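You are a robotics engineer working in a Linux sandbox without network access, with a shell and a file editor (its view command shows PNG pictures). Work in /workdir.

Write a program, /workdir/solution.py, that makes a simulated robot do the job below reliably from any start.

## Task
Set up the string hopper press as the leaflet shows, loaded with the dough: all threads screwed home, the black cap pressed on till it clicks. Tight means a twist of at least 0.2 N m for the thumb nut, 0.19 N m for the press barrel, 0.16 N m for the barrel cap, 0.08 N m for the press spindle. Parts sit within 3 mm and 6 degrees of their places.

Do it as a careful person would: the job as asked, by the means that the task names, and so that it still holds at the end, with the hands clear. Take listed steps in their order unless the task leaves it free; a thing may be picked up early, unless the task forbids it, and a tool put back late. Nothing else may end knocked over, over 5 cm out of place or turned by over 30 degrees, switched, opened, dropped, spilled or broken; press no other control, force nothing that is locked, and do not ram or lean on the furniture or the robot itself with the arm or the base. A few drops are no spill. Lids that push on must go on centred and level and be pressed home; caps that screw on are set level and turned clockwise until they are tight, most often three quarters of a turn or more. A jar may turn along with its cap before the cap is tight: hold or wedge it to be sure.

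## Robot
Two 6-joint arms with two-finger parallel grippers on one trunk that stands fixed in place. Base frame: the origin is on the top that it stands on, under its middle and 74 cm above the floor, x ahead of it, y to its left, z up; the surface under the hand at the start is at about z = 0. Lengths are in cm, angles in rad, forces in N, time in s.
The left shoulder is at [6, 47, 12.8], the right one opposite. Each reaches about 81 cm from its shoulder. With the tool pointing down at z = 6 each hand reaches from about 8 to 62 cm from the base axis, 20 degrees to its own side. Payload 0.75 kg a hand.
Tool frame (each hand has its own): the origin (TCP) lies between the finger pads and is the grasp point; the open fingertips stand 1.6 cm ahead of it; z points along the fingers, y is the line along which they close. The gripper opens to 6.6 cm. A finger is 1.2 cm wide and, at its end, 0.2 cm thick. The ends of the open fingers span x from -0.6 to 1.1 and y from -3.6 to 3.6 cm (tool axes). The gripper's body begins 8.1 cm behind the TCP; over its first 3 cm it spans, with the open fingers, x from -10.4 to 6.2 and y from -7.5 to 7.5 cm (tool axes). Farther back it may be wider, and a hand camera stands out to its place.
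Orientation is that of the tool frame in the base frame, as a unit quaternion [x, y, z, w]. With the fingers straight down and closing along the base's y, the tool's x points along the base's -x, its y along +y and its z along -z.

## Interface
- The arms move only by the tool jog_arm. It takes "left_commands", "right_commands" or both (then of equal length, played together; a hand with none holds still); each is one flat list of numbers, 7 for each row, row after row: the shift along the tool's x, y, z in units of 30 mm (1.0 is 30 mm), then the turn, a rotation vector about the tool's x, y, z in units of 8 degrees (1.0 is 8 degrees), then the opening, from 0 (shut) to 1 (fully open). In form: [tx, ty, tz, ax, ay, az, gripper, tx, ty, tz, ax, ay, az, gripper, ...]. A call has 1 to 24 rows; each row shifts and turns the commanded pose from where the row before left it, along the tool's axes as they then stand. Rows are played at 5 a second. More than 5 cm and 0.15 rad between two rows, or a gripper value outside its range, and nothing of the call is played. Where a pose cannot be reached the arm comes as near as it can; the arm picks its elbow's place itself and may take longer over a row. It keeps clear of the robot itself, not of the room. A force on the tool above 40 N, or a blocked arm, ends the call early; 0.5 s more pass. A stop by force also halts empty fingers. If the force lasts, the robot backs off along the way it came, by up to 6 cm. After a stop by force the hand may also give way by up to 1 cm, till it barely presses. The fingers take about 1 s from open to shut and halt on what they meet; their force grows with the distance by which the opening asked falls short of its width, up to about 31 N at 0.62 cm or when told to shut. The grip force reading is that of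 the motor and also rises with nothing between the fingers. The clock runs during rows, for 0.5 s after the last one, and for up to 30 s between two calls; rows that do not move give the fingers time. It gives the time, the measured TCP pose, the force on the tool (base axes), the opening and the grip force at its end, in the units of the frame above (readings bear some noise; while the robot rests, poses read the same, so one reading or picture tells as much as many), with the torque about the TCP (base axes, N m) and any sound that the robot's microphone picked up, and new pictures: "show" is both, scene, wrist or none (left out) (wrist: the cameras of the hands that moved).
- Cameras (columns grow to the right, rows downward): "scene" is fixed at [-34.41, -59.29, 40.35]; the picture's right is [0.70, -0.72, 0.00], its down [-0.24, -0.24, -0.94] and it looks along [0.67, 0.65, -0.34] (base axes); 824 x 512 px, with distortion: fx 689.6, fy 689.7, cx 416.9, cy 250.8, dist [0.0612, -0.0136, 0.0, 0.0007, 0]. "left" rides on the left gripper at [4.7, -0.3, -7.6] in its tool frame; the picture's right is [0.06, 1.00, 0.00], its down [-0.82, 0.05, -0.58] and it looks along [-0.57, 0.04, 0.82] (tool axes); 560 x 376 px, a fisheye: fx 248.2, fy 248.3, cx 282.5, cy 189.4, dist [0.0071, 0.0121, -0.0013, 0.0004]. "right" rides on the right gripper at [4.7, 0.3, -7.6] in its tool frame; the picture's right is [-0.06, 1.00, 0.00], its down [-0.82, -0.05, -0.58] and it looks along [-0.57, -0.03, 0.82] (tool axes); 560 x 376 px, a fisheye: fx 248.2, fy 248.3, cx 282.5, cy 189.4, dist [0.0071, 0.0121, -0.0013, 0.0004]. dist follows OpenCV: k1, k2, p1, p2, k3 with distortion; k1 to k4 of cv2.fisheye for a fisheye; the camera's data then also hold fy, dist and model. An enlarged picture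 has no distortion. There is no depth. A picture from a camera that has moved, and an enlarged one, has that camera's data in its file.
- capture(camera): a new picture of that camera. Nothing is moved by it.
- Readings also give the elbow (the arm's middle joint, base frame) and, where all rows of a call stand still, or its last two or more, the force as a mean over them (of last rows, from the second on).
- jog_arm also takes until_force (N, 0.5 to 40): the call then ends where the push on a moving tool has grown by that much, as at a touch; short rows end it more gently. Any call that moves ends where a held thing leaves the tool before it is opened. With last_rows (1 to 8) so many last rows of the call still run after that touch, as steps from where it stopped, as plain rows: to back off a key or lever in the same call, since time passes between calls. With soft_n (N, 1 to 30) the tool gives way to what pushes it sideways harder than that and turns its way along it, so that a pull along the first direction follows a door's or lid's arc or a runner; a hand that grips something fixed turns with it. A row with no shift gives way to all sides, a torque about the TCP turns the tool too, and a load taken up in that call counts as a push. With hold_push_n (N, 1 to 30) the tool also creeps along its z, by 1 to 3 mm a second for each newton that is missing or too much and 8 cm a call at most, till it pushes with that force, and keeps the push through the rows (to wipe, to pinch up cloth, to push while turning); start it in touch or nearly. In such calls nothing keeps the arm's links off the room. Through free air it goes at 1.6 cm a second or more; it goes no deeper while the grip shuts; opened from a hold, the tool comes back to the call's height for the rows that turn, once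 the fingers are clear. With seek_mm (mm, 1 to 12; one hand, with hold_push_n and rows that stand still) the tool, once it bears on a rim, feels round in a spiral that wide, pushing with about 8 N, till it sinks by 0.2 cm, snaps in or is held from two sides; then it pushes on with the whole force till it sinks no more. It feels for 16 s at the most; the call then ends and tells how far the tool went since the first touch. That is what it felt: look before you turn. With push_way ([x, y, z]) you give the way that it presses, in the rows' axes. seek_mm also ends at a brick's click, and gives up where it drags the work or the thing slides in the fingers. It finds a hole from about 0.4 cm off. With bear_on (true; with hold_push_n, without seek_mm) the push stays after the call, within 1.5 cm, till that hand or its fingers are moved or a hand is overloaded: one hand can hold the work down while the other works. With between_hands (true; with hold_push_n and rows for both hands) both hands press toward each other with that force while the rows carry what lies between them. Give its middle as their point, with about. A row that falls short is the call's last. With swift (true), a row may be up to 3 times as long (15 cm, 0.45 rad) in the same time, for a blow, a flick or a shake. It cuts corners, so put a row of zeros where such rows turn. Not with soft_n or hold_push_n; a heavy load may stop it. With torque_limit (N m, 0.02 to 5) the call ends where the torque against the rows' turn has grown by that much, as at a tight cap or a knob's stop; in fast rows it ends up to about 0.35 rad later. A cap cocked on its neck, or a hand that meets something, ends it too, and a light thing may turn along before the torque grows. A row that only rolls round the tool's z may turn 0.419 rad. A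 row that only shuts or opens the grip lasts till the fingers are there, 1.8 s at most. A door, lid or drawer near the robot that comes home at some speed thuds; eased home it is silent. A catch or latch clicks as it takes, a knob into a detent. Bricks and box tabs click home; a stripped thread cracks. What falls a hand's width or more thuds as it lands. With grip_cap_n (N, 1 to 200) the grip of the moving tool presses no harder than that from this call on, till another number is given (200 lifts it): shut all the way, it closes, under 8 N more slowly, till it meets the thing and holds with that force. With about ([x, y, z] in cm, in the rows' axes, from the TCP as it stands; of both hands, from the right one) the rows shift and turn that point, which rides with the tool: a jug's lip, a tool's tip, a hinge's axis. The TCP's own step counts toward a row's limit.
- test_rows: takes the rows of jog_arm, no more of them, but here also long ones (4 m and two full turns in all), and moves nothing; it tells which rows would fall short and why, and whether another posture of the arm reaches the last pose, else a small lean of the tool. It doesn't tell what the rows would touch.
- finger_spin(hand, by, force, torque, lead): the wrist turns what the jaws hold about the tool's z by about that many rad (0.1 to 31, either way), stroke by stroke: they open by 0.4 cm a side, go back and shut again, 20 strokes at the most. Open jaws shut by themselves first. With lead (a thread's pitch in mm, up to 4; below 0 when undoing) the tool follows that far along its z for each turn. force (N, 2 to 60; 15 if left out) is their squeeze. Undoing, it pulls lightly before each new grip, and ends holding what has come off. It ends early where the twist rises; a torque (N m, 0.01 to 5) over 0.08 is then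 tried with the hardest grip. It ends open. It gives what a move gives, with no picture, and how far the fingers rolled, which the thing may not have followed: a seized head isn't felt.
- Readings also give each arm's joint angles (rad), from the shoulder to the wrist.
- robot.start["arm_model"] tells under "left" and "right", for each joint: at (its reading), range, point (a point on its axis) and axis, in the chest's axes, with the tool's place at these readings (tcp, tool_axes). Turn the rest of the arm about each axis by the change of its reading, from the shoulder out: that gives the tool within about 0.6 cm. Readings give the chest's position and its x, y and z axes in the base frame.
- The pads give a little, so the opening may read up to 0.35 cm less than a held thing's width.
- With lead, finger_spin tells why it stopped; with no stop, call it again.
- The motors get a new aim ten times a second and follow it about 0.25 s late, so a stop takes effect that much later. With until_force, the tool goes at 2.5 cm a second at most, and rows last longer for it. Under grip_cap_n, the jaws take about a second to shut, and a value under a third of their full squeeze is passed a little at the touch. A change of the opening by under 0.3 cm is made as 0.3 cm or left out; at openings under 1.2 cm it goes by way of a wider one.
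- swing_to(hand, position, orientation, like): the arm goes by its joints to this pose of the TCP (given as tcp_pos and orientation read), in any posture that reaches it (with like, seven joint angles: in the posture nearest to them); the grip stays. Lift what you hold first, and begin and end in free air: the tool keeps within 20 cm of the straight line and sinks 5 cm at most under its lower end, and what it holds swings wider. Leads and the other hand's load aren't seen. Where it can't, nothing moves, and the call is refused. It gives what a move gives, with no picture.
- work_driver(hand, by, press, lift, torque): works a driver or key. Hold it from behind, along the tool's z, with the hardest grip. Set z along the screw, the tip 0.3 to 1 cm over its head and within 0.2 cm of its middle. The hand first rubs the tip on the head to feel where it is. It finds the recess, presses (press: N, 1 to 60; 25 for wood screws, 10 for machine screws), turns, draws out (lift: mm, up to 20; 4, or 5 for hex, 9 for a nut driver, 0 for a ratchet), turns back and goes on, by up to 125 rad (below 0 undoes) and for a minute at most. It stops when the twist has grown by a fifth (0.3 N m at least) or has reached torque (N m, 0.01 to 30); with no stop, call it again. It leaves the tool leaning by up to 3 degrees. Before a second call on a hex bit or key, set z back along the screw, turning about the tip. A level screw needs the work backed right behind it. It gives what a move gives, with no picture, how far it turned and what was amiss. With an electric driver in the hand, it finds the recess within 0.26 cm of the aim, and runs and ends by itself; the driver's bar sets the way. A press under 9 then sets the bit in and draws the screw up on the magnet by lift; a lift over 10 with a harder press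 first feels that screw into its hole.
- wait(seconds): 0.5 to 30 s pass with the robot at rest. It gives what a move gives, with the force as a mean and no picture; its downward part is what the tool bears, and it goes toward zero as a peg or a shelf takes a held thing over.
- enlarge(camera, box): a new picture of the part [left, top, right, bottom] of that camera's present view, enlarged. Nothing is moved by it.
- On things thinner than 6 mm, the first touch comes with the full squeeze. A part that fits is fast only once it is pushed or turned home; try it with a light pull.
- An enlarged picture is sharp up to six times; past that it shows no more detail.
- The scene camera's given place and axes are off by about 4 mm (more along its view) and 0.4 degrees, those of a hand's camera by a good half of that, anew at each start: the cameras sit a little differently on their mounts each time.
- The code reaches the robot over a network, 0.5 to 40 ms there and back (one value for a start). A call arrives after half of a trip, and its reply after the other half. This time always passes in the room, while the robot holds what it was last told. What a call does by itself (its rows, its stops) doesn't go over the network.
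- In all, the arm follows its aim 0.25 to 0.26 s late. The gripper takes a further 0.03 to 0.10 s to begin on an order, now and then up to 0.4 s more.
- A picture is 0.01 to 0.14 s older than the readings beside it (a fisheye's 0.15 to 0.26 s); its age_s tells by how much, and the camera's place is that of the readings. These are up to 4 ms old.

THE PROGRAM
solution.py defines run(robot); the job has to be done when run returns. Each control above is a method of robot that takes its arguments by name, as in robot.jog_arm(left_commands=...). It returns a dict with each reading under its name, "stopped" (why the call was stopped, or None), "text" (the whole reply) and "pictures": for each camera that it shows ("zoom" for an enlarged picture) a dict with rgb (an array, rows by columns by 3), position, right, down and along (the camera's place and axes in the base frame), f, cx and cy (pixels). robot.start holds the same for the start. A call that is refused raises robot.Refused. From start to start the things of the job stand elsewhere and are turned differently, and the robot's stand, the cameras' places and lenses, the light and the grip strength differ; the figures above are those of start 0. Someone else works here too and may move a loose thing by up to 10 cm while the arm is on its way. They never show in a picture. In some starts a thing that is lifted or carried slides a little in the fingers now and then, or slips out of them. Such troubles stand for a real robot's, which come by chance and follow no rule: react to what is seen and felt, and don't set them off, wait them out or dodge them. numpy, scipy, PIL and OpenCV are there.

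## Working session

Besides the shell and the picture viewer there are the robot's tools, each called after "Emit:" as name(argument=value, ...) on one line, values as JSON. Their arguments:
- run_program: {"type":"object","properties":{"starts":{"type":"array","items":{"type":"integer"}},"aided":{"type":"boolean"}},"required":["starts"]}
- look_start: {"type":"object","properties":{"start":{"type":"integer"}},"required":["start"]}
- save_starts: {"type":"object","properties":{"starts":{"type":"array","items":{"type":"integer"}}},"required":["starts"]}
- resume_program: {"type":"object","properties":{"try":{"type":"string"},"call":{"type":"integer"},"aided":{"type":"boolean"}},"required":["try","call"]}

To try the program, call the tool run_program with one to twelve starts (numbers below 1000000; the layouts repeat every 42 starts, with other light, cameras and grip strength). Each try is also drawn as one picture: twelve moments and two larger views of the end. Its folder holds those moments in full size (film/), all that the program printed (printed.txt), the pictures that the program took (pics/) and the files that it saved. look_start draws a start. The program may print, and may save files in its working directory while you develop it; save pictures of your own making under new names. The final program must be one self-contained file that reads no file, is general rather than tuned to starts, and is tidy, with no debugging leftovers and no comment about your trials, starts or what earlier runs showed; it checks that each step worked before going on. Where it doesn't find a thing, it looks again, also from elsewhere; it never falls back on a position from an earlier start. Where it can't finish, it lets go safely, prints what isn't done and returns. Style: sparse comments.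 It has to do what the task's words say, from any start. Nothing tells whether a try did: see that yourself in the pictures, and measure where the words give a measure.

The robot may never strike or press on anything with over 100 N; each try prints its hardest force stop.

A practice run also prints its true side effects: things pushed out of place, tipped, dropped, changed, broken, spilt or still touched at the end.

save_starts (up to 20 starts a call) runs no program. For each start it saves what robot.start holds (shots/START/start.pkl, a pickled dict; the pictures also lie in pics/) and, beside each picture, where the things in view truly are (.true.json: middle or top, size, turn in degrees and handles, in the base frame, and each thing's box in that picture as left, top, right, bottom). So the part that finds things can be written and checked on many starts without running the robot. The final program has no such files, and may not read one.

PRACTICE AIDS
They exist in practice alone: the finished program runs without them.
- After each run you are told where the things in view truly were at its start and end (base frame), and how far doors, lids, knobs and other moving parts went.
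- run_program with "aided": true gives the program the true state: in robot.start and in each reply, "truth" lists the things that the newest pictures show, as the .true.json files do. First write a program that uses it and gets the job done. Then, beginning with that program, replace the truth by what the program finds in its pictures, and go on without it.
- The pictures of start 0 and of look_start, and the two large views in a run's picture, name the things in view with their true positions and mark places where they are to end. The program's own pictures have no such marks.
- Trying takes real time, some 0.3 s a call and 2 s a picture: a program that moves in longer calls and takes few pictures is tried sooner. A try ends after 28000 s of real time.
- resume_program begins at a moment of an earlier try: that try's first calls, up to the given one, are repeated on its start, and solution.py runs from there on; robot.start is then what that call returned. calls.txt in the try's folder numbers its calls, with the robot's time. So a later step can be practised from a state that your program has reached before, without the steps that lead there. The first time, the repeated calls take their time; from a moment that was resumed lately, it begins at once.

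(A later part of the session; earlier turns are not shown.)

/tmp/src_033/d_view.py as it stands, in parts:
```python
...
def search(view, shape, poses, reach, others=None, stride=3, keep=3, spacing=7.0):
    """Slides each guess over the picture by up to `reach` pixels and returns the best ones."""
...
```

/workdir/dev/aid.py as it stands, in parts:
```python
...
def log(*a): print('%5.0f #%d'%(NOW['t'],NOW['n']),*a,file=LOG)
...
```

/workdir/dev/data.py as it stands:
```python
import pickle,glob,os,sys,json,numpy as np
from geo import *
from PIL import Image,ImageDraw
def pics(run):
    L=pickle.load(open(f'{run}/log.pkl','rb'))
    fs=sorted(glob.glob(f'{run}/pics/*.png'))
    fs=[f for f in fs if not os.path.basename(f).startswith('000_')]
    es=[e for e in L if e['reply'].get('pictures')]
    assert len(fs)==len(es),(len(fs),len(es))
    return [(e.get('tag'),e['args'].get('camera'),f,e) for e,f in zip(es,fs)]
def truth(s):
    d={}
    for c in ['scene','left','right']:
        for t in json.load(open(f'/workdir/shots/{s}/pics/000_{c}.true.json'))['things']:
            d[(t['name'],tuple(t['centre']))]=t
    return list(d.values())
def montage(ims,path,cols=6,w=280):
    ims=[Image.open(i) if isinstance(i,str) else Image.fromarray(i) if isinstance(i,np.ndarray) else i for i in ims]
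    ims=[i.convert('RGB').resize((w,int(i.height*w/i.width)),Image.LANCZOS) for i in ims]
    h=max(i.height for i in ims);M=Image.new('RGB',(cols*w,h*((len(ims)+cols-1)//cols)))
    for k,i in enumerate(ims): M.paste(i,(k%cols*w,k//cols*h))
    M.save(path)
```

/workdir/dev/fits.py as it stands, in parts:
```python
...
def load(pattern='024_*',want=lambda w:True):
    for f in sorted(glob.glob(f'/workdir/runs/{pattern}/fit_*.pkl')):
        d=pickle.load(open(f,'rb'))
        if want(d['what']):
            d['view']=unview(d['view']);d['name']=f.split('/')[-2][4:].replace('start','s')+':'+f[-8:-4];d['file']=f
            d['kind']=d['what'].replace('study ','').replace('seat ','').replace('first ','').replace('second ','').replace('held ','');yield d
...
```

```bash
cd /workdir && cat dev/aid.py; sed -n 300,405p runs/033_start53/log.txt | cut -c1-200
```

```text
# ---- development aids (never part of the final file)
import pickle, time, sys, traceback, resource
KINDS={"steel saucer":"saucer","press bridge":"bridge","steel disc":"steel disc","star disc":"star disc","ribbon disc":"ribbon disc","noodle disc":"noodle disc",
 "dough roll":"dough","press piston":"piston","hand wheel":"wheel","thumb nut":"nut","press barrel":"barrel","barrel cap":"cap","press spindle":"spindle","wheel cap":"black cap","press base":"base"}
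LOG=open('log.txt','w',buffering=1);np.set_printoptions(precision=2,suppress=True,linewidth=250)
NOW=dict(t=0,n=0,job=None);TRUTH={};DUMP=True
class Cap(BaseException): pass
def log(*a): print('%5.0f #%d'%(NOW['t'],NOW['n']),*a,file=LOG)
def take_truth(T):
    for t in T or []:
        k=KINDS.get(t['name'])
        if k=='nut':
            L=TRUTH.setdefault(k,[]);d=[norm(np.subtract(u['centre'],t['centre'])) for u in L]
            if len(L)<2 and min(d+[9])>1: L.append(t)
            else: L[int(np.argmin(d))]=t
        elif k: TRUTH[k]=[t]
def versus(kind,pose):
    if kind not in TRUTH: return ''
    m=carry(pose,SHAPES[kind].middle if kind!='base' else (0,0,4.5));t=min(TRUTH[kind],key=lambda t:norm(m-t['centre']))
    y=''
    if (kind in FOLDS or kind=='base') and t['tilt']<3: y=' dyaw %.0f'%wrap(np.arctan2(pose[1,0],pose[0,0])/DEG-t['yaw'],360/FOLDS.get(kind,1))
    return 'ERR %s tilt %.0f/%d%s'%(m-t['centre'],tilt(pose)/DEG,t['tilt'],y)
_call=Arm.call
def _logged(self,name,**k):
    r=_call(self,name,**k);NOW['n']+=1;NOW['t']=r.get('time_s',NOW['t']);take_truth(r.get('truth'))
    t=r['text']
    if NOW['t']-NOW.setdefault('t0',NOW['t'])>CAP: raise Cap()
    if name=='test_rows': NOW['tests']=NOW.get('tests',0)+1
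    if r['stopped'] and 'torque grew' not in r['stopped'] or 'as far as' in t or 'heard' in t: log('  !!',(r['stopped'] or '')[:90],[l for l in t.split('\n') if l.startswith('heard') or 'as far' in l])
    return r
Arm.call=_logged
def dstr(A,B,axes=None):
    d=difference(A,B);R=np.eye(3) if axes is None else axes[:3,:3];return '%s %s'%(d[:3]@R,(d[3:]@R/DEG).round(1))
def bare_view(v):
    d=dict(v.__dict__);d['arm']=v.arm.hand;return d
def note(what,arm,*a):
    if what=='found':
        for kind,pose,value in a[0]: log('found',kind,'%.2f'%value,carry(pose,SHAPES[kind].middle).round(),versus(kind,pose))
        if DUMP and a[1]:
            room=NOW['job'].room;W={id(p.wide):bare_view(p.wide) for p,_ in a[1]}
            pickle.dump(dict(anchor=room.anchor,boards=room.boards,base=room.base,truth=TRUTH,lost=[t.kind for t in NOW['job'].finder.lost()]+[k for k,_,_ in a[0]],wides=W,
               looks=[(id(p.wide),tuple(p)[1:],bare_view(v)) for p,v in a[1]]),open('looks_%04d.pkl'%NOW['n'],'wb'))
        log('looks',len(a[1]),'cpu %.0f'%time.process_time())
    elif what=='TROUBLE': log('TROUBLE',a[0][:110],'' if sys.exc_info()[0] is Trouble else 'EXCEPTION '+traceback.format_exc())
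    elif what in('relay','verify'): log(what,arm.hand[0],*a)
    elif isinstance(a[0],Fit):
        kind=what.replace('rummage ','').replace('study ','').replace('seat ','').replace('first ','').replace('second ','');kind='base' if kind in('station','study') else kind
        log(what,arm.hand[0],'%.2f n%d'%(a[0].score,a[0].count),dstr(a[0].pose,a[1],arm.tool() if what.startswith('held') else None),versus(kind,a[0].pose))
        if len(a)>2:
            im=a[2].rgb.copy();im[a[2].free==0]//=2
            for P,c in((a[1],(255,0,255)),(a[0].pose,(0,255,0))):
                for u in outline(a[2],a[3],P,7.,*a[4:5])[1]: cv2.circle(im,tuple(int(x*16) for x in u),14,c,-1,cv2.LINE_AA,4)
            cv2.putText(im,'%d %s %.2f'%(NOW['n'],what,a[0].score),(4,22),0,.8,(255,255,255),2)
            f='fit_%04d.jpg'%NOW['n'];cv2.imwrite(f.replace('.jpg','b.jpg') if os.path.exists(f) else f,im[...,::-1])
            if DUMP and what!='mate': pickle.dump(dict(what=what,pose=a[0].pose,guess=a[1],tool=arm.tool(),truth=TRUTH.get(kind),view=bare_view(a[2]),views=[bare_view(v) for v in a[5]] if len(a)>5 else None),open('fit_%04d.pkl'%NOW['n'],'wb'))
    elif not isinstance(a[0],np.ndarray): log(what,np.array(a,float),'z %.2f q5 %.2f T %.2f gap %.2f sq %.0f'%(arm.tool()[2,3],arm.q[5],arm.twist,arm.gap,arm.squeeze),arm.force.round())
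    else: log(what,arm.hand[0],'off',dstr(arm.tool(),a[0]),'gap %.2f sq %.1f F'%(arm.gap,arm.squeeze),arm.force.round(),*a[1:])
class Proxy:
    def __init__(s,r,start=None): s.r=r;s.Refused=r.Refused;s.start=start or r.start
    def __getattr__(s,n): return getattr(s.r,n)
def save(job,tag):
    S=dict(n=NOW['n'],base=job.room.base,anchor=job.room.anchor,boards=job.room.boards,things={n:{k:v for k,v in t.__dict__.items() if k not in('shape','grip','leads')} for n,t in job.room.things.items()},
      arms=[dict(bracket=a.bracket,faults=a.faults,aim=a.aim,drift=a.drift,synced=a.synced,opening=a.opening,load=a.load and a.load.name,q=a.q,gap=a.gap) for a in job.arms],start=job.first)
    pickle.dump(S,open('state_%s.pkl'%tag.replace(' ','_'),'wb'));log('SAVED',tag,'tests',NOW.get('tests'),'cpu %.0f rss %d'%(time.process_time(),resource.getrusage(0).ru_maxrss/1e3))
def restore(robot,run,tag):
    S=pickle.load(open(f'/workdir/runs/{run}/state_{tag.replace(" ","_")}.pkl','rb'))
    job=Job(Proxy(robot,S['start']));job.first=S['start'];room=job.room;room.base,room.anchor,room.unseen=S['base'],S['anchor'],[];room.boards=S.get('boards',[S['anchor']]*2);NOW['n']=S['n']
    for n,d in S['things'].items(): room.things[n].__dict__.update(d)
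    for a,d in zip(job.arms,S['arms']):
        a.__dict__.update(d);a.load=room.things.get(d['load'])
        if type(robot).__name__=='Fake': robot.k[a.hand].q=a.q;robot.put(a.hand,a.bare(a.aim)[0]);robot.state[a.hand+'_finger_gap']=a.gap
        else: a.read(robot.start)
    return job
CAP=2700;RESUME=None;UNTIL=None;SKIP=()
def run(robot):
    try:
        take_truth(robot.start.get('truth'));names=[s.name for s in STEPS]
        if RESUME:
            NOW['job']=job=restore(robot,*RESUME)
            for n in names[:names.index(RESUME[1]) if RESUME[1]!='base' else 0]: t=job.room.things[n];t.done=t.handled=True
        else:
            NOW['job']=job=Job(robot);job.first=dict(robot.start)
            job.persist(job.get_bearings, 3)
            log('anchor',job.room.anchor[:2,3],'yaw %.1f'%(job.room.anchor[1,0]/DEG),'bridge',[t['centre'] for t in TRUTH.get('bridge',[])],'lost',[t.name for t in job.finder.lost()]);save(job,'base')
        for n in SKIP: job.room.things[n].done=True
        if UNTIL=='base': return
        try:
            if not RESUME or RESUME[1]=='base': job.persist(lambda: bring_base(job.room,job.eyes), 4)
            for _ in range(3*len(STEPS)):
                if not job.left() or job.left()[0].name==UNTIL: break
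                name=job.left()[0].name;log('=====',name);save(job,name)
                job.persist(job.advance,14)
            log('DONE')
        except Trouble as e: log('GAVE UP',e);print('gave up',job.left()[0].name)
        job.finish()
    except (Exception,Cap): log(traceback.format_exc());print('crash')
CALLS=[]
_send=Arm.call
def _rec(self,name,**k):
    aim=self.aim;r=_send(self,name,**k)
    if name in('jog_arm','swing_to'): CALLS.append((NOW['n'],self.hand,sys._getframe(2).f_code.co_name,aim,self.q,self.force,self.drift.copy(),self.gap))
    return r
Arm.call=_rec
_save=save
def save(job,tag): _save(job,tag);pickle.dump(CALLS,open('calls.pkl','wb'))
_holds=Hands.holds
def _hl(s,arm,grip):
    ok=_holds(s,arm,grip)
    if not ok and DUMP:
        cv2.imwrite('fit_%04d.jpg'%(NOW['n']+1),arm.picture(around(arm.tool()[:3,3],4)).rgb[...,::-1]);log('not held: gap',arm.gap)
    return ok
Hands.holds=_hl
_note0=note
def note(what,arm,*a):
    if what=='tighten' and DUMP and TRUTH:
        arm.picture();t=min(TRUTH[arm.load.kind],key=lambda t:norm(arm.tool()[:3,3]-t['centre']));a+=(t['yaw'],TRUTH['base'][0]['yaw'])
    _note0(what,arm,*a)
  867 #829 tighten [ 22. 124. 179.] z 9.26 q5 -2.31 T 0.14 gap 2.59 sq 21 [ 3.  0. -8.]
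  868 #831 tighten [ 23. 124. 179.] z 9.26 q5 -2.29 T 0.17 gap 2.59 sq 21 [ 5.  4. -6.]
  869 #833 tighten [ 24. 124. 179.] z 9.29 q5 -2.26 T 0.15 gap 2.59 sq 22 [ 4.  4. -3.]
  870 #835 tighten [ 25. 124. 179.] z 9.30 q5 -2.23 T -0.06 gap 2.56 sq 21 [ 4.  1. -8.]
  870 #837 tighten [ 26. 124. 179.] z 9.31 q5 -2.21 T 0.22 gap 2.56 sq 21 [ 3.  2. -7.]
  871 #839 tighten [ 27. 124. 179.] z 9.31 q5 -2.20 T 0.37 gap 2.52 sq 21 [ 2. -4. -9.]
  872 #840 height [0.14 6.01] z 9.30 q5 -2.20 T -0.14 gap 2.52 sq 21 [ 5.  8. -1.]
  878 #847 regrip r 0.20 n493 [-0.62 -0.22 -0.04] [ 0.  -0.1 -0. ] 
  880 #849 centred r off [-0.05  0.03 -0.03] [ 0.4  0.  -0.3] gap 4.03 sq 0.1 F [ 1.  2. -3.]
  884 #853 stroke [1.] z 9.37 q5 -2.70 T -0.12 gap 2.66 sq 21 [ 0. -1.  0.]
  886 #856 tighten [  4. 124. 179.] z 9.38 q5 -2.70 T 0.17 gap 2.63 sq 21 [-1. -2. -9.]
  887 #858 tighten [  5. 124. 179.] z 9.39 q5 -2.68 T 0.19 gap 2.66 sq 21 [ -1.  -4. -10.]
  888 #860 tighten [  6. 124. 179.] z 9.40 q5 -2.66 T 0.26 gap 2.66 sq 20 [ 0. -4. -9.]
  888 #862 tighten [  7. 124. 179.] z 9.42 q5 -2.63 T 0.26 gap 2.66 sq 21 [-1. -4. -9.]
  889 #864 tighten [  8. 124. 179.] z 9.48 q5 -2.61 T 0.25 gap 2.66 sq 21 [ 2.  2. -8.]
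  890 #866 tighten [  9. 124. 179.] z 9.48 q5 -2.58 T 0.29 gap 2.66 sq 21 [ 1.  3. -6.]
  891 #868 tighten [ 10. 124. 179.] z 9.49 q5 -2.56 T 0.23 gap 2.70 sq 21 [ 2.  5. -6.]
  891 #870 tighten [ 11. 123. 179.] z 9.51 q5 -2.53 T 0.21 gap 2.70 sq 21 [ 2.  4. -7.]
  892 #872 tighten [ 12. 123. 179.] z 9.52 q5 -2.50 T 0.23 gap 2.70 sq 21 [ -1.  -5. -10.]
  893 #874 tighten [ 13. 123. 178.] z 9.52 q5 -2.48 T 0.19 gap 2.70 sq 21 [ 3.  4. -7.]
  894 #876 tighten [ 14. 123. 178.] z 9.53 q5 -2.45 T 0.19 gap 2.70 sq 21 [ 2.  1. -8.]
  894 #878 tighten [ 15. 123. 178.] z 9.54 q5 -2.42 T 0.06 gap 2.66 sq 22 [-1. -0. -9.]
  895 #880 tighten [ 16. 123. 178.] z 9.54 q5 -2.40 T 0.17 gap 2.63 sq 20 [ 4.  7. -5.]
  896 #882 tighten [ 17. 123. 178.] z 9.55 q5 -2.38 T 0.09 gap 2.63 sq 20 [ 3.  5. -5.]
  897 #884 tighten [ 18. 123. 178.] z 9.56 q5 -2.35 T 0.08 gap 2.59 sq 21 [ 3.  3. -6.]
  898 #886 tighten [ 19. 122. 178.] z 9.58 q5 -2.33 T 0.10 gap 2.59 sq 21 [ 0. -5. -9.]
  898 #888 tighten [ 20. 122. 178.] z 9.59 q5 -2.30 T 0.16 gap 2.59 sq 21 [6. 9. 1.]
  899 #890 tighten [ 21. 122. 178.] z 9.57 q5 -2.28 T 0.22 gap 2.59 sq 21 [ 5.  6. -4.]
  900 #892 tighten [ 22. 122. 178.] z 9.58 q5 -2.25 T 0.14 gap 2.59 sq 21 [ 2. -3. -9.]
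  901 #894 tighten [ 23. 122. 178.] z 9.57 q5 -2.23 T 0.17 gap 2.59 sq 21 [ 4.  6. -1.]
  901 #896 tighten [ 24. 122. 178.] z 9.58 q5 -2.21 T 0.16 gap 2.59 sq 22 [ 5.  6. -1.]
  902 #898 tighten [ 25. 122. 178.] z 9.57 q5 -2.18 T 0.03 gap 2.56 sq 21 [ 3.  2. -6.]
  903 #900 tighten [ 26. 122. 177.] z 9.58 q5 -2.16 T 0.27 gap 2.56 sq 21 [ 3. -3. -7.]
  904 #902 tighten [ 27. 122. 177.] z 9.57 q5 -2.15 T 0.39 gap 2.52 sq 20 [ 4.  2. -6.]
  904 #903 height [0.22 6.03] z 9.57 q5 -2.15 T -0.04 gap 2.52 sq 21 [ 4.  3. -3.]
  910 #909 station r 0.47 n500 [-0.26 -0.38 -0.03] [ 0.1 -0.3 -2.7] ERR [ 0.11  0.69 -0.02] tilt 0/0 dyaw -0
  910 #910 mate r 0.55 n385 [-0.03 -0.06  0.03] [ 0.1 -0.2  0.1] 
  910 #910 seat first nut r 0.43 n202 [ 0.02  0.02 -0.03] [-0.2  0.3 -0. ] ERR [ 0.03  0.06 -0.02] tilt 0/0
  910 #910 verify l [0.07 0.08 0.08 0.  ] [-0.03 -0.03 -0.03]
  910 #910 verify l [0.07 0.08 0.08 0.  ] [-0.03 -0.03 -0.03]
  910 #910 verify l [0.07 0.08 0.08 0.  ] [-0.03 -0.03 -0.03]
  910 #910 ===== second nut
  910 #910 SAVED second nut tests 93 cpu 138 rss 532
  929 #920 study second nut l 0.49 n196 [0.27 0.35 0.3 ] [ 0.  -0.2 -0.1] ERR [0.2  0.01 0.13] tilt 0/0
  943 #970 second nut l 0.43 n254 [-0.03 -0.02  0.04] [-0.2 -0.1  0. ] ERR [0.16 0.   0.17] tilt 0/0
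  954 #980 settled l off [ 0.01 -0.04 -0.01] [0.  0.6 0. ] gap 4.10 sq 0.0 F [-2.  2. -0.]
  954 #981 rested l off [ 0.01 -0.04 -0.01] [ 0.   0.6 -0.1] gap 4.10 sq 0.1 F [-5.  5. -1.]
  956 #982 grip l off [ 0.05 -0.06  0.02] [-0.   0.6  0.1] gap 2.66 sq 20.9 F [-4.  4. -0.]
  959 #985 held second nut l 0.42 n169 [0.04 0.01 0.04] [ 0.1 -0.2 -0.1] 
  959 #985 held second nut l 0.42 n169 [0.04 0.01 0.04] [ 0.2 -0.2 -0.1] 
  964 #1031 station l 0.57 n315 [0.14 0.07 0.14] [-0.4  0.5 -0.5] ERR [0.27 0.72 0.12] tilt 0/0 dyaw -1
  964 #1032 mate l 0.50 n57 [-0.03 -0.14  0.03] [-0.   0.   0.2] 
  964 #1033 held second nut l 0.27 n157 [-0.09 -0.02  0.12] [-0.9 -0.1  0.2] 
  964 #1033 held second nut l 0.25 n156 [-0.1   0.    0.12] [ 1.9 -0.7  0.1] 
  970 #1042 held second nut l 0.21 n158 [ 0.01  0.03 -0.  ] [ 0.5  1.8 -1.1] 
  970 #1042 held second nut l 0.28 n169 [-0.06  0.01 -0.11] [  1.5 -37.    2.2] 
  970 #1042 TROUBLE the second nut has slid in the fingers 
  972 #1046 held second nut l 0.23 n158 [-0.01  0.04  0.03] [-0.2  1.6 -1.2] 
  972 #1046 held second nut l 0.24 n157 [ 0.03  0.05 -0.02] [ 0.1  2.3 -0.7] 
  975 #1093 station l 0.56 n329 [-0.06 -0.08  0.02] [-0.2 -0.1 -0. ] ERR [0.2  0.65 0.14] tilt 1/0 dyaw -1
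  975 #1094 mate l 0.61 n98 [-0.03 -0.03  0.08] [0.2 0.1 0.7] 
  975 #1095 held second nut l 0.27 n161 [ 0.07 -0.01 -0.1 ] [ 0.6 -1.6  0.5] 
  975 #1095 held second nut l 0.27 n160 [ 0.08 -0.02 -0.12] [ 0.9 -1.8  0.2] 
  986 #1110 held second nut l 0.24 n157 [-0.06 -0.03  0.09] [-0.5  0.4  0.6] 
  986 #1110 held second nut l 0.23 n179 [-0.08 -0.04 -0.17] [  0.9 -37.3   1.7] 
  986 #1110 hover l off [ 0.05 -0.02  0.02] [ 0.3 -0.1  0. ] gap 2.66 sq 21.0 F [-0.  8. -0.]
  988 #1111 dip l off [ 0.08 -0.08 -0.11] [ 0.9 -0.1 -0. ] gap 2.66 sq 21.5 F [0. 6. 1.] 0.5
  989 #1113 held second nut l 0.29 n156 [ 0.01 -0.01  0.  ] [ 0.   3.  -0.1] 
  989 #1113 held second nut l 0.29 n155 [ 0.01 -0.    0.01] [-0.1  3.2  0. ] 
  993 #1115 stroke [0.] z 10.38 q5 0.15 T 0.01 gap 2.66 sq 20 [-2.  2.  3.]
  996 #1117 stroke [1.] z 10.34 q5 1.42 T -0.04 gap 2.66 sq 21 [ 1. -4. -1.]
  996 #1117 height [0.63 0.63] z 10.34 q5 1.42 T -0.04 gap 2.66 sq 21 [ 1. -4. -1.]
 1002 #1124 regrip l 0.35 n401 [-0.07  0.13  0.13] [ 0.   0.1 -0. ] 
 1006 #1128 centred l off [ 0.01 -0.02  0.15] [-0.3 -0.3  0.1] gap 4.07 sq 0.1 F [-0.  4.  0.]
 1012 #1132 stroke [0.] z 10.43 q5 -0.01 T 0.06 gap 2.63 sq 21 [0. 1. 7.]
 1014 #1134 stroke [1.] z 10.38 q5 1.49 T -0.09 gap 2.63 sq 21 [-0.  0.  0.]
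 1014 #1134 height [0.61 1.31] z 10.38 q5 1.49 T -0.09 gap 2.63 sq 21 [-0.  0.  0.]
 1020 #1141 regrip l 0.39 n398 [-0.03 -0.04  0.  ] [ 0. -0.  0.] 
 1025 #1146 centred l off [-0.    0.01 -0.14] [ 0.3  0.1 -0. ] gap 4.03 sq 0.0 F [-0.  3. -0.]
 1031 #1150 stroke [0.] z 9.93 q5 -0.01 T 0.06 gap 2.63 sq 21 [0. 6. 7.]
 1034 #1152 stroke [1.] z 9.75 q5 1.50 T -0.22 gap 2.63 sq 21 [-1.  3.  1.]
 1034 #1152 height [0.26 2.01] z 9.75 q5 1.50 T -0.22 gap 2.63 sq 21 [-1.  3.  1.]
 1040 #1159 regrip l 0.26 n406 [-0.09 -0.07  0.27] [0. 0. 0.] 
 1042 #1160 centred l off [-0.    0.03  0.01] [-0.3  0.4 -0. ] gap 4.03 sq 0.0 F [ 1. -9. -1.]
 1047 #1164 stroke [0.] z 10.07 q5 -0.02 T 0.04 gap 2.63 sq 21 [-1.  1.  6.]
 1050 #1166 stroke [1.] z 10.03 q5 1.50 T -0.34 gap 2.63 sq 21 [1. 5. 0.]
 1050 #1166 height [0.26 2.7 ] z 10.03 q5 1.50 T -0.34 gap 2.63 sq 21 [1. 5. 0.]
 1056 #1173 regrip l 0.30 n403 [-0.03 -0.03  0.15] [0. 0. 0.] 
 1060 #1177 centred l off [0.03 0.01 0.01] [ 0.  0. -0.] gap 4.03 sq 0.1 F [ 0. -1. -2.]
 1065 #1181 stroke [0.] z 9.88 q5 -0.01 T 0.04 gap 2.66 sq 20 [ 1. -5.  7.]
 1068 #1183 stroke [1.] z 9.82 q5 1.50 T -0.30 gap 2.63 sq 21 [2. 4. 0.]
 1070 #1186 tighten [  4.  -6. 178.] z 9.85 q5 1.46 T 0.20 gap 2.63 sq 21 [ -1.   3. -10.]
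 1070 #1188 tighten [  5.  -6. 178.] z 9.85 q5 1.47 T 0.52 gap 2.63 sq 21 [  0.   3. -10.]
 1071 #1190 tighten [  6.  -7. 178.] z 9.87 q5 1.48 T 0.59 gap 2.63 sq 21 [ -1.   3. -10.]
 1072 #1191 height [0.24 3.39] z 9.88 q5 1.47 T -0.05 gap 2.63 sq 21 [-0.  2. -9.]
 1077 #1197 station l 0.62 n451 [ 0.19 -0.12 -0.01] [0.1 0.6 0.7] ERR [0.03 0.53 0.13] tilt 1/0 dyaw -1
 1077 #1198 mate l 0.52 n308 [-0.02  0.05 -0.03] [-0.3  0.2  0.2] 
 1077 #1198 seat second nut l 0.37 n199 [ 0.01 -0.12  0.33] [-0.2 -0.5  0.3] ERR [0.02 0.17 0.21] tilt 1/0
 1077 #1198 verify l [0.25 0.74 0.13 0.  ] [-0.01  0.12  0.33]
 1077 #1198 verify l [0.25 0.74 0.13 0.  ] [-0.01  0.12  0.33]
 1077 #1198 verify l [0.25 0.74 0.13 0.  ] [-0.01  0.12  0.33]
 1077 #1198 ===== steel disc
 1077 #1198 SAVED steel disc tests 233 cpu 145 rss 532
 1097 #1209 study steel disc r 0.63 n371 [-0.    0.02 -0.01] [-0.  -0.5 -0. ] ERR [-0.03  0.08  0.13] tilt 19/19
 1115 #1224 steel disc r 0.74 n401 [-0.03  0.09 -0.05] [0.1 0.3 0. ] ERR [-0.06  0.17  0.08] tilt 19/19
 1121 #1229 settled r off [0.04 0.01 0.07] [0.2 0.3 0. ] gap 5.29 sq 0.0 F [ 2.  5. -5.]
```

```bash
cd /workdir && ls runs/033_start53 | head -50; ls runs/033_start53/pics | sed -n 1,400p | tr '\n' ' ' | cut -c1-3000; cat dev/mont.py; sed -n 1,12p runs/033_start53/calls.txt; grep -n "^11[0-9][0-9]" runs/033_start53/calls.txt | sed -n 14,22p | cut -c1-260
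```

```text
calls.pkl
calls.txt
film
film.png
fit_0193.jpg
fit_0193.pkl
fit_0199.jpg
fit_0199.pkl
fit_0207.jpg
fit_0207.pkl
fit_0207b.jpg
fit_0211.jpg
fit_0212.jpg
fit_0212.pkl
fit_0212b.jpg
fit_0219.jpg
fit_0219.pkl
fit_0219b.jpg
fit_0227.jpg
fit_0227.pkl
fit_0227b.jpg
fit_0235.jpg
fit_0235.pkl
fit_0268.jpg
fit_0268.pkl
fit_0277.jpg
fit_0277.pkl
fit_0277b.jpg
fit_0281.jpg
fit_0282.jpg
fit_0282.pkl
fit_0282b.jpg
fit_0287.jpg
fit_0287.pkl
fit_0287b.jpg
fit_0295.jpg
fit_0295.pkl
fit_0295b.jpg
fit_0303.jpg
fit_0303.pkl
fit_0353.jpg
fit_0353.pkl
fit_0363.jpg
fit_0363.pkl
fit_0363b.jpg
fit_0371.jpg
fit_0372.jpg
fit_0372.pkl
fit_0372b.jpg
fit_0379.jpg
000_left.json 000_left.png 000_right.json 000_right.png 000_scene.json 000_scene.png 009_left.json 009_left.png 010_zoom.json 010_zoom.png 011_zoom.json 011_zoom.png 016_right.json 016_right.png 017_zoom.json 017_zoom.png 018_zoom.json 018_zoom.png 019_left.json 019_left.png 020_right.json 020_right.png 025_left.json 025_left.png 030_left.json 030_left.png 034_left.json 034_left.png 038_left.json 038_left.png 043_left.json 043_left.png 047_left.json 047_left.png 052_left.json 052_left.png 060_right.json 060_right.png 064_right.json 064_right.png 067_right.json 067_right.png 071_right.json 071_right.png 076_right.json 076_right.png 080_right.json 080_right.png 086_left.json 086_left.png 087_zoom.json 087_zoom.png 088_zoom.json 088_zoom.png 089_zoom.json 089_zoom.png 090_zoom.json 090_zoom.png 091_zoom.json 091_zoom.png 092_zoom.json 092_zoom.png 093_zoom.json 093_zoom.png 094_zoom.json 094_zoom.png 098_left.json 098_left.png 099_zoom.json 099_zoom.png 100_zoom.json 100_zoom.png 101_zoom.json 101_zoom.png 1020_zoom.json 1020_zoom.png 1036_zoom.json 1036_zoom.png 104_left.json 104_left.png 105_zoom.json 105_zoom.png 1082_left.json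 1082_left.png 1083_zoom.json 1083_zoom.png 1084_zoom.json 1084_zoom.png 1093_zoom.json 1093_zoom.png 1097_zoom.json 1097_zoom.png 110_left.json 110_left.png 111_zoom.json 111_zoom.png 112_zoom.json 112_zoom.png 113_zoom.json 113_zoom.png 1144_left.json 1144_left.png 1145_zoom.json 1145_zoom.png 1146_zoom.json 1146_zoom.png 114_zoom.json 114_zoom.png 115_zoom.json 115_zoom.png 1161_zoom.json 1161_zoom.png 1164_zoom.json 1164_zoom.png 116_zoom.json 116_zoom.png 1174_zoom.json 1174_zoom.png 1176_zoom.json 1176_zoom.png 117_zoom.json 117_zoom.png 118_zoom.json 118_zoom.png 1191_zoom.json 1191_zoom.png 1193_zoom.json 1193_zoom.png 1209_zoom.json 1209_zoom.png 1211_zoom.json 1211_zoom.png 1224_zoom.json 1224_zoom.png 1226_zoom.json 1226_zoom.png 122_left.json 122_left.png 1239_left.json 1239_left.png 123_zoom.json 123_zoom.png 1241_left.json 1241_left.png 1243_left.json 1243_left.png 124_zoom.json 124_zoom.png 1250_left.json 1250_left.png 1251_zoom.json 1251_zoom.png 1258_zoom.json 1258_zoom.png 1262_zoom.json 1262_zoom.png 1278_zoom.json 1278_zoom.png 127_left.json 127_left.png 1288_zoom.json 1288_zoom.png 128_zoom.json 128_zoom.png 1296_right.json 1296_right.png 1297_zoom.json 1297_zoom.png 1298_zoom.json 1298_zoom.png 1312_zoom.json 1312_zoom.png 1327_right.json 1327_right.png 1328_zoom.json 1328_zoom.png 1332_zoom.json 1332_zoom.png 1337_zoom.json 1337_zoom.png 1343_zoom.json 1343_zoom.png 134_right.json 134_right.png 1352_zoom.json 1352_zoom.png 1358_right.json 1358_right.png 1359_zoom.json 1359_zoom.png 135_zoom.json 135_zoom.png 1360_zoom.json 1360_zoom.png 1365_zoom.json 1365_zoom.png 136_zoom.json 136_zoom.png 1372_right.json 1372_right.png 1373_zoom.json 1373_zoom.png 1377_zoom.json 1377_zoom.png 137_zoom.json 137_zoom.png 1381_zoom.json 1381_zoom.png 1385_right.json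 1385_right.png 1386_zoom.json 1386_zoom.png 138_zoom
import sys,glob;sys.path.insert(0,'/workdir/dev')
from data import montage
# usage: mont.py cols width file...   (run:NN = fit picture at call NN, run:pNN = program picture)
fs=[]
for a in sys.argv[3:]:
    if ':' in a:
        r,ns=a.split(':')
        for n in ns.split(','):
            if n[0]=='p': fs.append(sorted(glob.glob(f'/workdir/runs/{r}/pics/*.png'),key=lambda f:int(f.split('/')[-1].split('_')[0]))[int(n[1:])])
            else: fs.append(f'/workdir/runs/{r}/fit_{int(n):04d}.jpg')
    else: fs.append(a)
montage(fs,'/tmp/m.png',int(sys.argv[1]),int(sys.argv[2]))
1 0.8 s swing_to
2 4.3 s jog_arm
3 5.0 s swing_to
4 8.3 s jog_arm
5 9.2 s jog_arm
6 9.9 s jog_arm
7 10.9 s jog_arm
8 10.9 s capture
9 10.9 s enlarge
10 10.9 s enlarge
11 12.2 s jog_arm
12 12.9 s jog_arm
1113:1113 989.0 s enlarge
1114:1114 990.1 s jog_arm
1115:1115 993.2 s jog_arm
1116:1116 994.1 s jog_arm
1117:1117 996.2 s jog_arm
1118:1118 996.9 s jog_arm
1119:1119 998.2 s jog_arm
1120:1120 999.0 s swing_to
1121:1121 1000.2 s jog_arm
```

```bash
cd /workdir && cat > /tmp/a.py <<'E'
import pickle,numpy as np
np.set_printoptions(precision=2,suppress=True,linewidth=200)
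C=pickle.load(open('runs/033_start53/calls.pkl','rb'))
for c in C:
    if 1113<=c[0]<=1136 or 1180<=c[0]<=1192: print(c[0],c[1],c[2],c[3],c[4],c[5])
S=pickle.load(open('runs/033_start53/state_steel_disc.pkl','rb'))
print(S['base'],S['anchor']);print([a['q'] for a in S['arms']])
E
python /tmp/a.py
```

```text
1114 left follow [-1.5   0.39  1.39 -0.03  1.33 -2.52] [-1.49  0.42  1.4  -0.04  1.33 -2.52] [-1.2  2.8  8. ]
1115 left stroke [-1.5   0.41  1.4  -0.03  1.33 -2.52] [-1.49  0.42  1.4  -0.04  1.32  0.15] [-1.8  1.8  3.3]
1116 left follow [-1.5   0.41  1.4  -0.03  1.33  0.16] [-1.49  0.42  1.4  -0.04  1.32  0.16] [-2.  12.3  3.1]
1117 left stroke [-1.5   0.41  1.4  -0.03  1.32  0.15] [-1.48  0.42  1.39 -0.05  1.32  1.42] [ 1.  -4.3 -1.4]
1118 left rest [-1.48  0.42  1.39 -0.05  1.32  1.42] [-1.48  0.42  1.39 -0.05  1.32  1.39] [ 1.8 -1.7 -8.5]
1119 left grip [-1.48  0.4   1.39 -0.05  1.32  1.42] [-1.49  0.42  1.39 -0.05  1.33  1.39] [ 0.5   1.8  -5.93]
1120 left screw [-1.48  0.4   1.39 -0.05  1.32  1.42] [-1.49  0.42  1.39 -0.05  1.33  1.39] [ 0.4 -4.7  2.4]
1121 left centre_on [-1.49  0.4   1.38 -0.05  1.33  1.39] [-1.49  0.42  1.39 -0.05  1.33  0.3 ] [ 0.9 -3.4  1.6]
1123 left centre_on [-1.49  0.4   1.38 -0.05  1.33  0.29] [-1.49  0.42  1.39 -0.05  1.33 -2.85] [-0.8  3.7 -1.6]
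1125 left settle [-1.49  0.4   1.38 -0.05  1.33 -2.86] [-1.49  0.42  1.4  -0.04  1.33 -2.84] [ 1.  -9.5  0.8]
1126 left settle [-1.48  0.38  1.4  -0.05  1.33 -2.84] [-1.49  0.42  1.4  -0.04  1.33 -2.84] [-0.2  1.4 -4.1]
1127 left settle [-1.49  0.38  1.39 -0.04  1.33 -2.85] [-1.49  0.41  1.4  -0.04  1.32 -2.85] [ 1.3 -5.3 -2.1]
1128 left settle [-1.49  0.37  1.39 -0.04  1.32 -2.85] [-1.49  0.41  1.4  -0.04  1.33 -2.85] [-0.1  4.5  0.4]
1129 left rest [-1.49  0.41  1.39 -0.04  1.33 -2.84] [-1.49  0.41  1.4  -0.04  1.33 -2.85] [ 1.1 -2.8  0.9]
1130 left grip [-1.49  0.39  1.39 -0.04  1.33 -2.85] [-1.49  0.41  1.4  -0.04  1.32 -2.85] [ 0.81 -5.89  2.16]
1131 left follow [-1.49  0.39  1.39 -0.04  1.33 -2.85] [-1.49  0.41  1.4  -0.04  1.32 -2.85] [-0.4 -2.8 12.8]
1132 left stroke [-1.49  0.41  1.4  -0.04  1.32 -2.85] [-1.49  0.42  1.4  -0.04  1.32 -0.01] [0.1 1.1 7.2]
1133 left follow [-1.49  0.41  1.4  -0.04  1.32  0.  ] [-1.49  0.42  1.4  -0.04  1.32 -0.01] [-0.1 -1.6 13. ]
1134 left stroke [-1.49  0.42  1.4  -0.04  1.31 -0.01] [-1.48  0.42  1.4  -0.05  1.32  1.49] [-0.5  0.5  0.2]
1135 left rest [-1.48  0.42  1.4  -0.05  1.32  1.49] [-1.48  0.42  1.4  -0.05  1.32  1.45] [ 0.2 -1.3 -8. ]
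1136 left grip [-1.48  0.4   1.39 -0.05  1.32  1.49] [-1.48  0.42  1.4  -0.04  1.32  1.45] [ 0.43  0.75 -5.28]
1180 left follow [-1.48  0.4   1.39 -0.04  1.32 -2.85] [-1.48  0.42  1.4  -0.04  1.32 -2.85] [-0.1 -4.5  8.3]
1181 left stroke [-1.48  0.42  1.4  -0.04  1.32 -2.85] [-1.48  0.43  1.4  -0.05  1.32 -0.01] [ 0.9 -4.6  7.3]
1182 left follow [-1.48  0.42  1.4  -0.04  1.32 -0.  ] [-1.48  0.43  1.4  -0.04  1.31 -0.01] [ 1.2 -1.6 10.1]
1183 left stroke [-1.48  0.42  1.4  -0.04  1.31 -0.01] [-1.48  0.43  1.4  -0.06  1.31  1.5 ] [2.4 4.1 0.2]
1184 left rest [-1.48  0.43  1.4  -0.06  1.31  1.5 ] [-1.48  0.43  1.4  -0.05  1.31  1.46] [-0.41  2.42 -8.82]
1185 left tighten [-1.48  0.41  1.4  -0.06  1.31  1.5 ] [-1.48  0.43  1.4  -0.05  1.31  1.46] [ -1.3   2.8 -10.5]
1187 left tighten [-1.48  0.41  1.4  -0.06  1.31  1.52] [-1.48  0.43  1.4  -0.05  1.31  1.47] [ 0.3  2.8 -9.9]
1189 left tighten [-1.48  0.41  1.4  -0.06  1.31  1.55] [-1.48  0.43  1.4  -0.05  1.31  1.48] [ -1.    3.1 -10. ]
1191 left tighten [-1.48  0.41  1.4  -0.06  1.31  1.57] [-1.48  0.43  1.4  -0.05  1.31  1.47] [-0.5  2.3 -8.6]
1192 left rest [-1.48  0.41  1.4  -0.06  1.31  1.52] [-1.48  0.43  1.4  -0.05  1.31  1.43] [-0.8  0.3 -9. ]
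[[-1.   -0.05  0.01 16.23]
 [ 0.05 -1.    0.01  2.52]
 [ 0.01  0.01  1.    0.06]
 [ 0.    0.    0.    1.  ]] [[ 1.    0.   -0.    0.03]
 [-0.    1.   -0.    0.07]
 [ 0.    0.    1.    0.  ]
 [ 0.    0.    0.    1.  ]]
[array([-1.48,  0.39,  1.33, -0.04,  1.41,  1.43]), array([ 0.21, -0.06,  1.48, -0.01,  1.7 ,  0.27])]
```

```bash
cd /workdir && cat > /tmp/a.py <<'E'
import pickle,numpy as np,glob,re,os
np.set_printoptions(precision=2,suppress=True,linewidth=200)
for d in sorted(glob.glob('runs/03[0-3]_*')+glob.glob('runs/029_*')):
    if not os.path.exists(d+'/log.txt'): continue
    step=None;out={};last=None;tt=False
    for l in open(d+'/log.txt'):
        m=re.search(r'===== (.*)',l)
        if m: step=m[1]
        if ' tighten ' in l: tt=True
        m=re.search(r'height \[\s*([-\d.]+)\s+([-\d.]+)\s*\].*q5 ([-\d.]+)',l)
        if m and tt: out.setdefault(step,[]).append('%s/%s'%(m[2],m[1]));tt=False
    f=d+'/state_first_nut.pkl'
    b=''
    if os.path.exists(f):
        S=pickle.load(open(f,'rb'));B=S['base'];b=[(B@[s*7.2,2.9,0,1])[:2].round() for s in(-1,1)]
    print(d[5:],*b,{k.split()[0]:' '.join(v) for k,v in out.items()})
E
python /tmp/a.py
```

```text
029_start27 {}
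030_start27 {'barrel': '2.99/0.1'}
031_start13 {}
031_start2 [21. 11.] [23. -3.] {'first': '6./-0.02 6.01/0.31 6.02/0.34', 'second': '5.97/0.13', 'barrel': '2.95/0.07', 'cap': '5.69/0.37', 'spindle': '4.93/0.18'}
031_start3 [14. -5.] [28. -3.] {'first': '6.07/0.23', 'second': '6.02/0.3'}
031_start8 [19. 10.] [18. -5.] {'first': '5.99/0.17', 'second': '6.09/0.01', 'barrel': '2.95/0.15', 'cap': '2.97/-0.01', 'spindle': '4.96/0.13'}
032_start42 {}
032_start47 {}
033_start46 {}
033_start48 [19.  4.] [ 23. -10.] {'first': '6.08/0.22', 'second': '6.01/0.2', 'barrel': '2.95/0.19', 'cap': '3.14/0.08', 'spindle': '4.95/0.29'}
033_start49 [32.  5.] [18.  5.] {'first': '6.03/0.03', 'second': '6.06/0.01', 'barrel': '2.94/0.07', 'cap': '2.97/0.06', 'spindle': '5.02/0.06'}
033_start51 [10.  4.] [24.  5.] {'first': '6.04/0.18', 'second': '6.02/0.09', 'barrel': '2.96/0.12', 'cap': '2.98/0.07', 'spindle': '4.98/0.25'}
033_start52 [23.  3.] [ 16. -10.] {'first': '5.99/0.12', 'second': '5.99/0.29', 'barrel': '2.96/0.25', 'cap': '2.96/-0.06', 'spindle': '5.05/0.15'}
033_start53 [24.  2.] [10.  1.] {'first': '5.98/0.12 5.99/0.2 6./-0. 6.01/0.14 6.03/0.22', 'second': '3.39/0.24'}
033_start54 [22. 12.] [24. -2.] {'first': '6.03/-0.', 'second': '6.09/0.05', 'barrel': '3.01/0.05', 'cap': '2.97/0.06', 'spindle': '5.02/0.12'}
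033_start56 [14. 11.] [23. -1.] {'first': '6.86/0.09', 'second': '6.01/0.03', 'barrel': '2.99/0.17', 'cap': '2.99/0.32', 'spindle': '4.94/0.19'}
```

```bash
cd /workdir && cat dev/dry.py | head -60; cat dev/all.sh; sed -n 1,60p dev/fake.py
```

```text
import sys;sys.path.insert(0,'/workdir/dev')
from fake import *
os.makedirs('/tmp/w',exist_ok=True);os.chdir('/tmp/w')
for f in sorted(glob.glob('/workdir/src/*.py')): exec(compile(open(f).read(),f,'exec'))
for f in ['dev/aid.py','dev/drypatch.py']+sys.argv[2:]: exec(compile(open('/workdir/'+f).read(),f,'exec'))
for n in map(int,sys.argv[1].split(',')):
    LOG=open(f'/tmp/w/log{n}.txt','w',buffering=1);TRUTH.clear()
    r=Fake(n);t=time.time();run(r);print('start',n,'sim',round(r.t),'calls',r.calls,'pics',r.pictures,'cpu',round(time.time()-t,1),flush=True)
cd /workdir; L=${1:-0,1,2,3,4,5,6,7,8,9}; M=${2:-10,11,12,13,14,15,16,17,18,19}
python dev/dry.py $L > /tmp/d1.txt & python dev/dry.py $M > /tmp/d2.txt; wait
for n in $(echo $L,$M | tr , ' '); do grep -E -B1 "relay|TROUBLE|GAVE|Error|invented|station|study views" /tmp/w/log$n.txt | grep -v "^--" | sed "s/^ *[0-9]* #[0-9]* //; s/ cpu.*//; s/SAVED //" | cut -c1-70 | uniq | head -7 | tr '\n' '|' | sed "s/^./$n: &/; s/|$/\n/"; done
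from lib import *
class Fake:
    """kinematic stand-in: follows rows exactly, pictures are those of the start"""
    class Refused(Exception): pass
    def __init__(s,n):
        s.start=pickle.load(open(f'/workdir/shots/{n}/start.pkl','rb'));s.start['truth']=truth(n)
        s.state=dict(s.start);s.t=0;s.calls=0;s.pictures=0
        s.k={h:Arm(s,h,[]) for h in('left','right')};s.cmd={h:a.tool() for h,a in s.k.items()}
    def put(s,h,M):
        a=s.k[h];q,ok=a.solve(M);lo,hi=a.play(q);q=a.q=np.clip(a.q,q-hi,q-lo);s.cmd[h]=M
        s.state[h+'_joint angles']=np.insert(q*a.signs,2,0);s.state[h+'_tcp_pos']=a.bare(q)[0][:3,3]
    def reply(s,**k): s.calls+=1;return {**s.state,'stopped':None,'text':'','time_s':s.t,**k}
    def jog_arm(s,left_commands=None,right_commands=None,**o):
        for h,c in(('left',left_commands),('right',right_commands)):
            if c is None: continue
            M=s.cmd[h]
            for r in np.reshape(c,(-1,7)): M=M@frame(turn(r[3:6]*8*DEG),r[:3]*3);s.t+=.2;s.put(h,M)
            s.state[h+'_finger_gap']=r[6]*6.6
        s.t+=.5;return s.reply()
    def swing_to(s,hand,position,orientation,like=None):
        s.put(hand,frame(Rotation.from_quat(orientation).as_matrix(),position));s.t+=.8;return s.reply()
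    def test_rows(s,**k): return s.reply(text='every row is in reach')
    def capture(s,camera): s.pictures+=1;return s.reply(pictures={camera:s.start['pictures'][camera]})
    def enlarge(s,camera,box): s.pictures+=1;return s.reply(pictures={'zoom':s.start['pictures'][camera]})
def rig(n):
    r=Fake(n);arms=[];arms+=[Arm(r,h,arms) for h in('left','right')];return r,arms,Room(arms)
```

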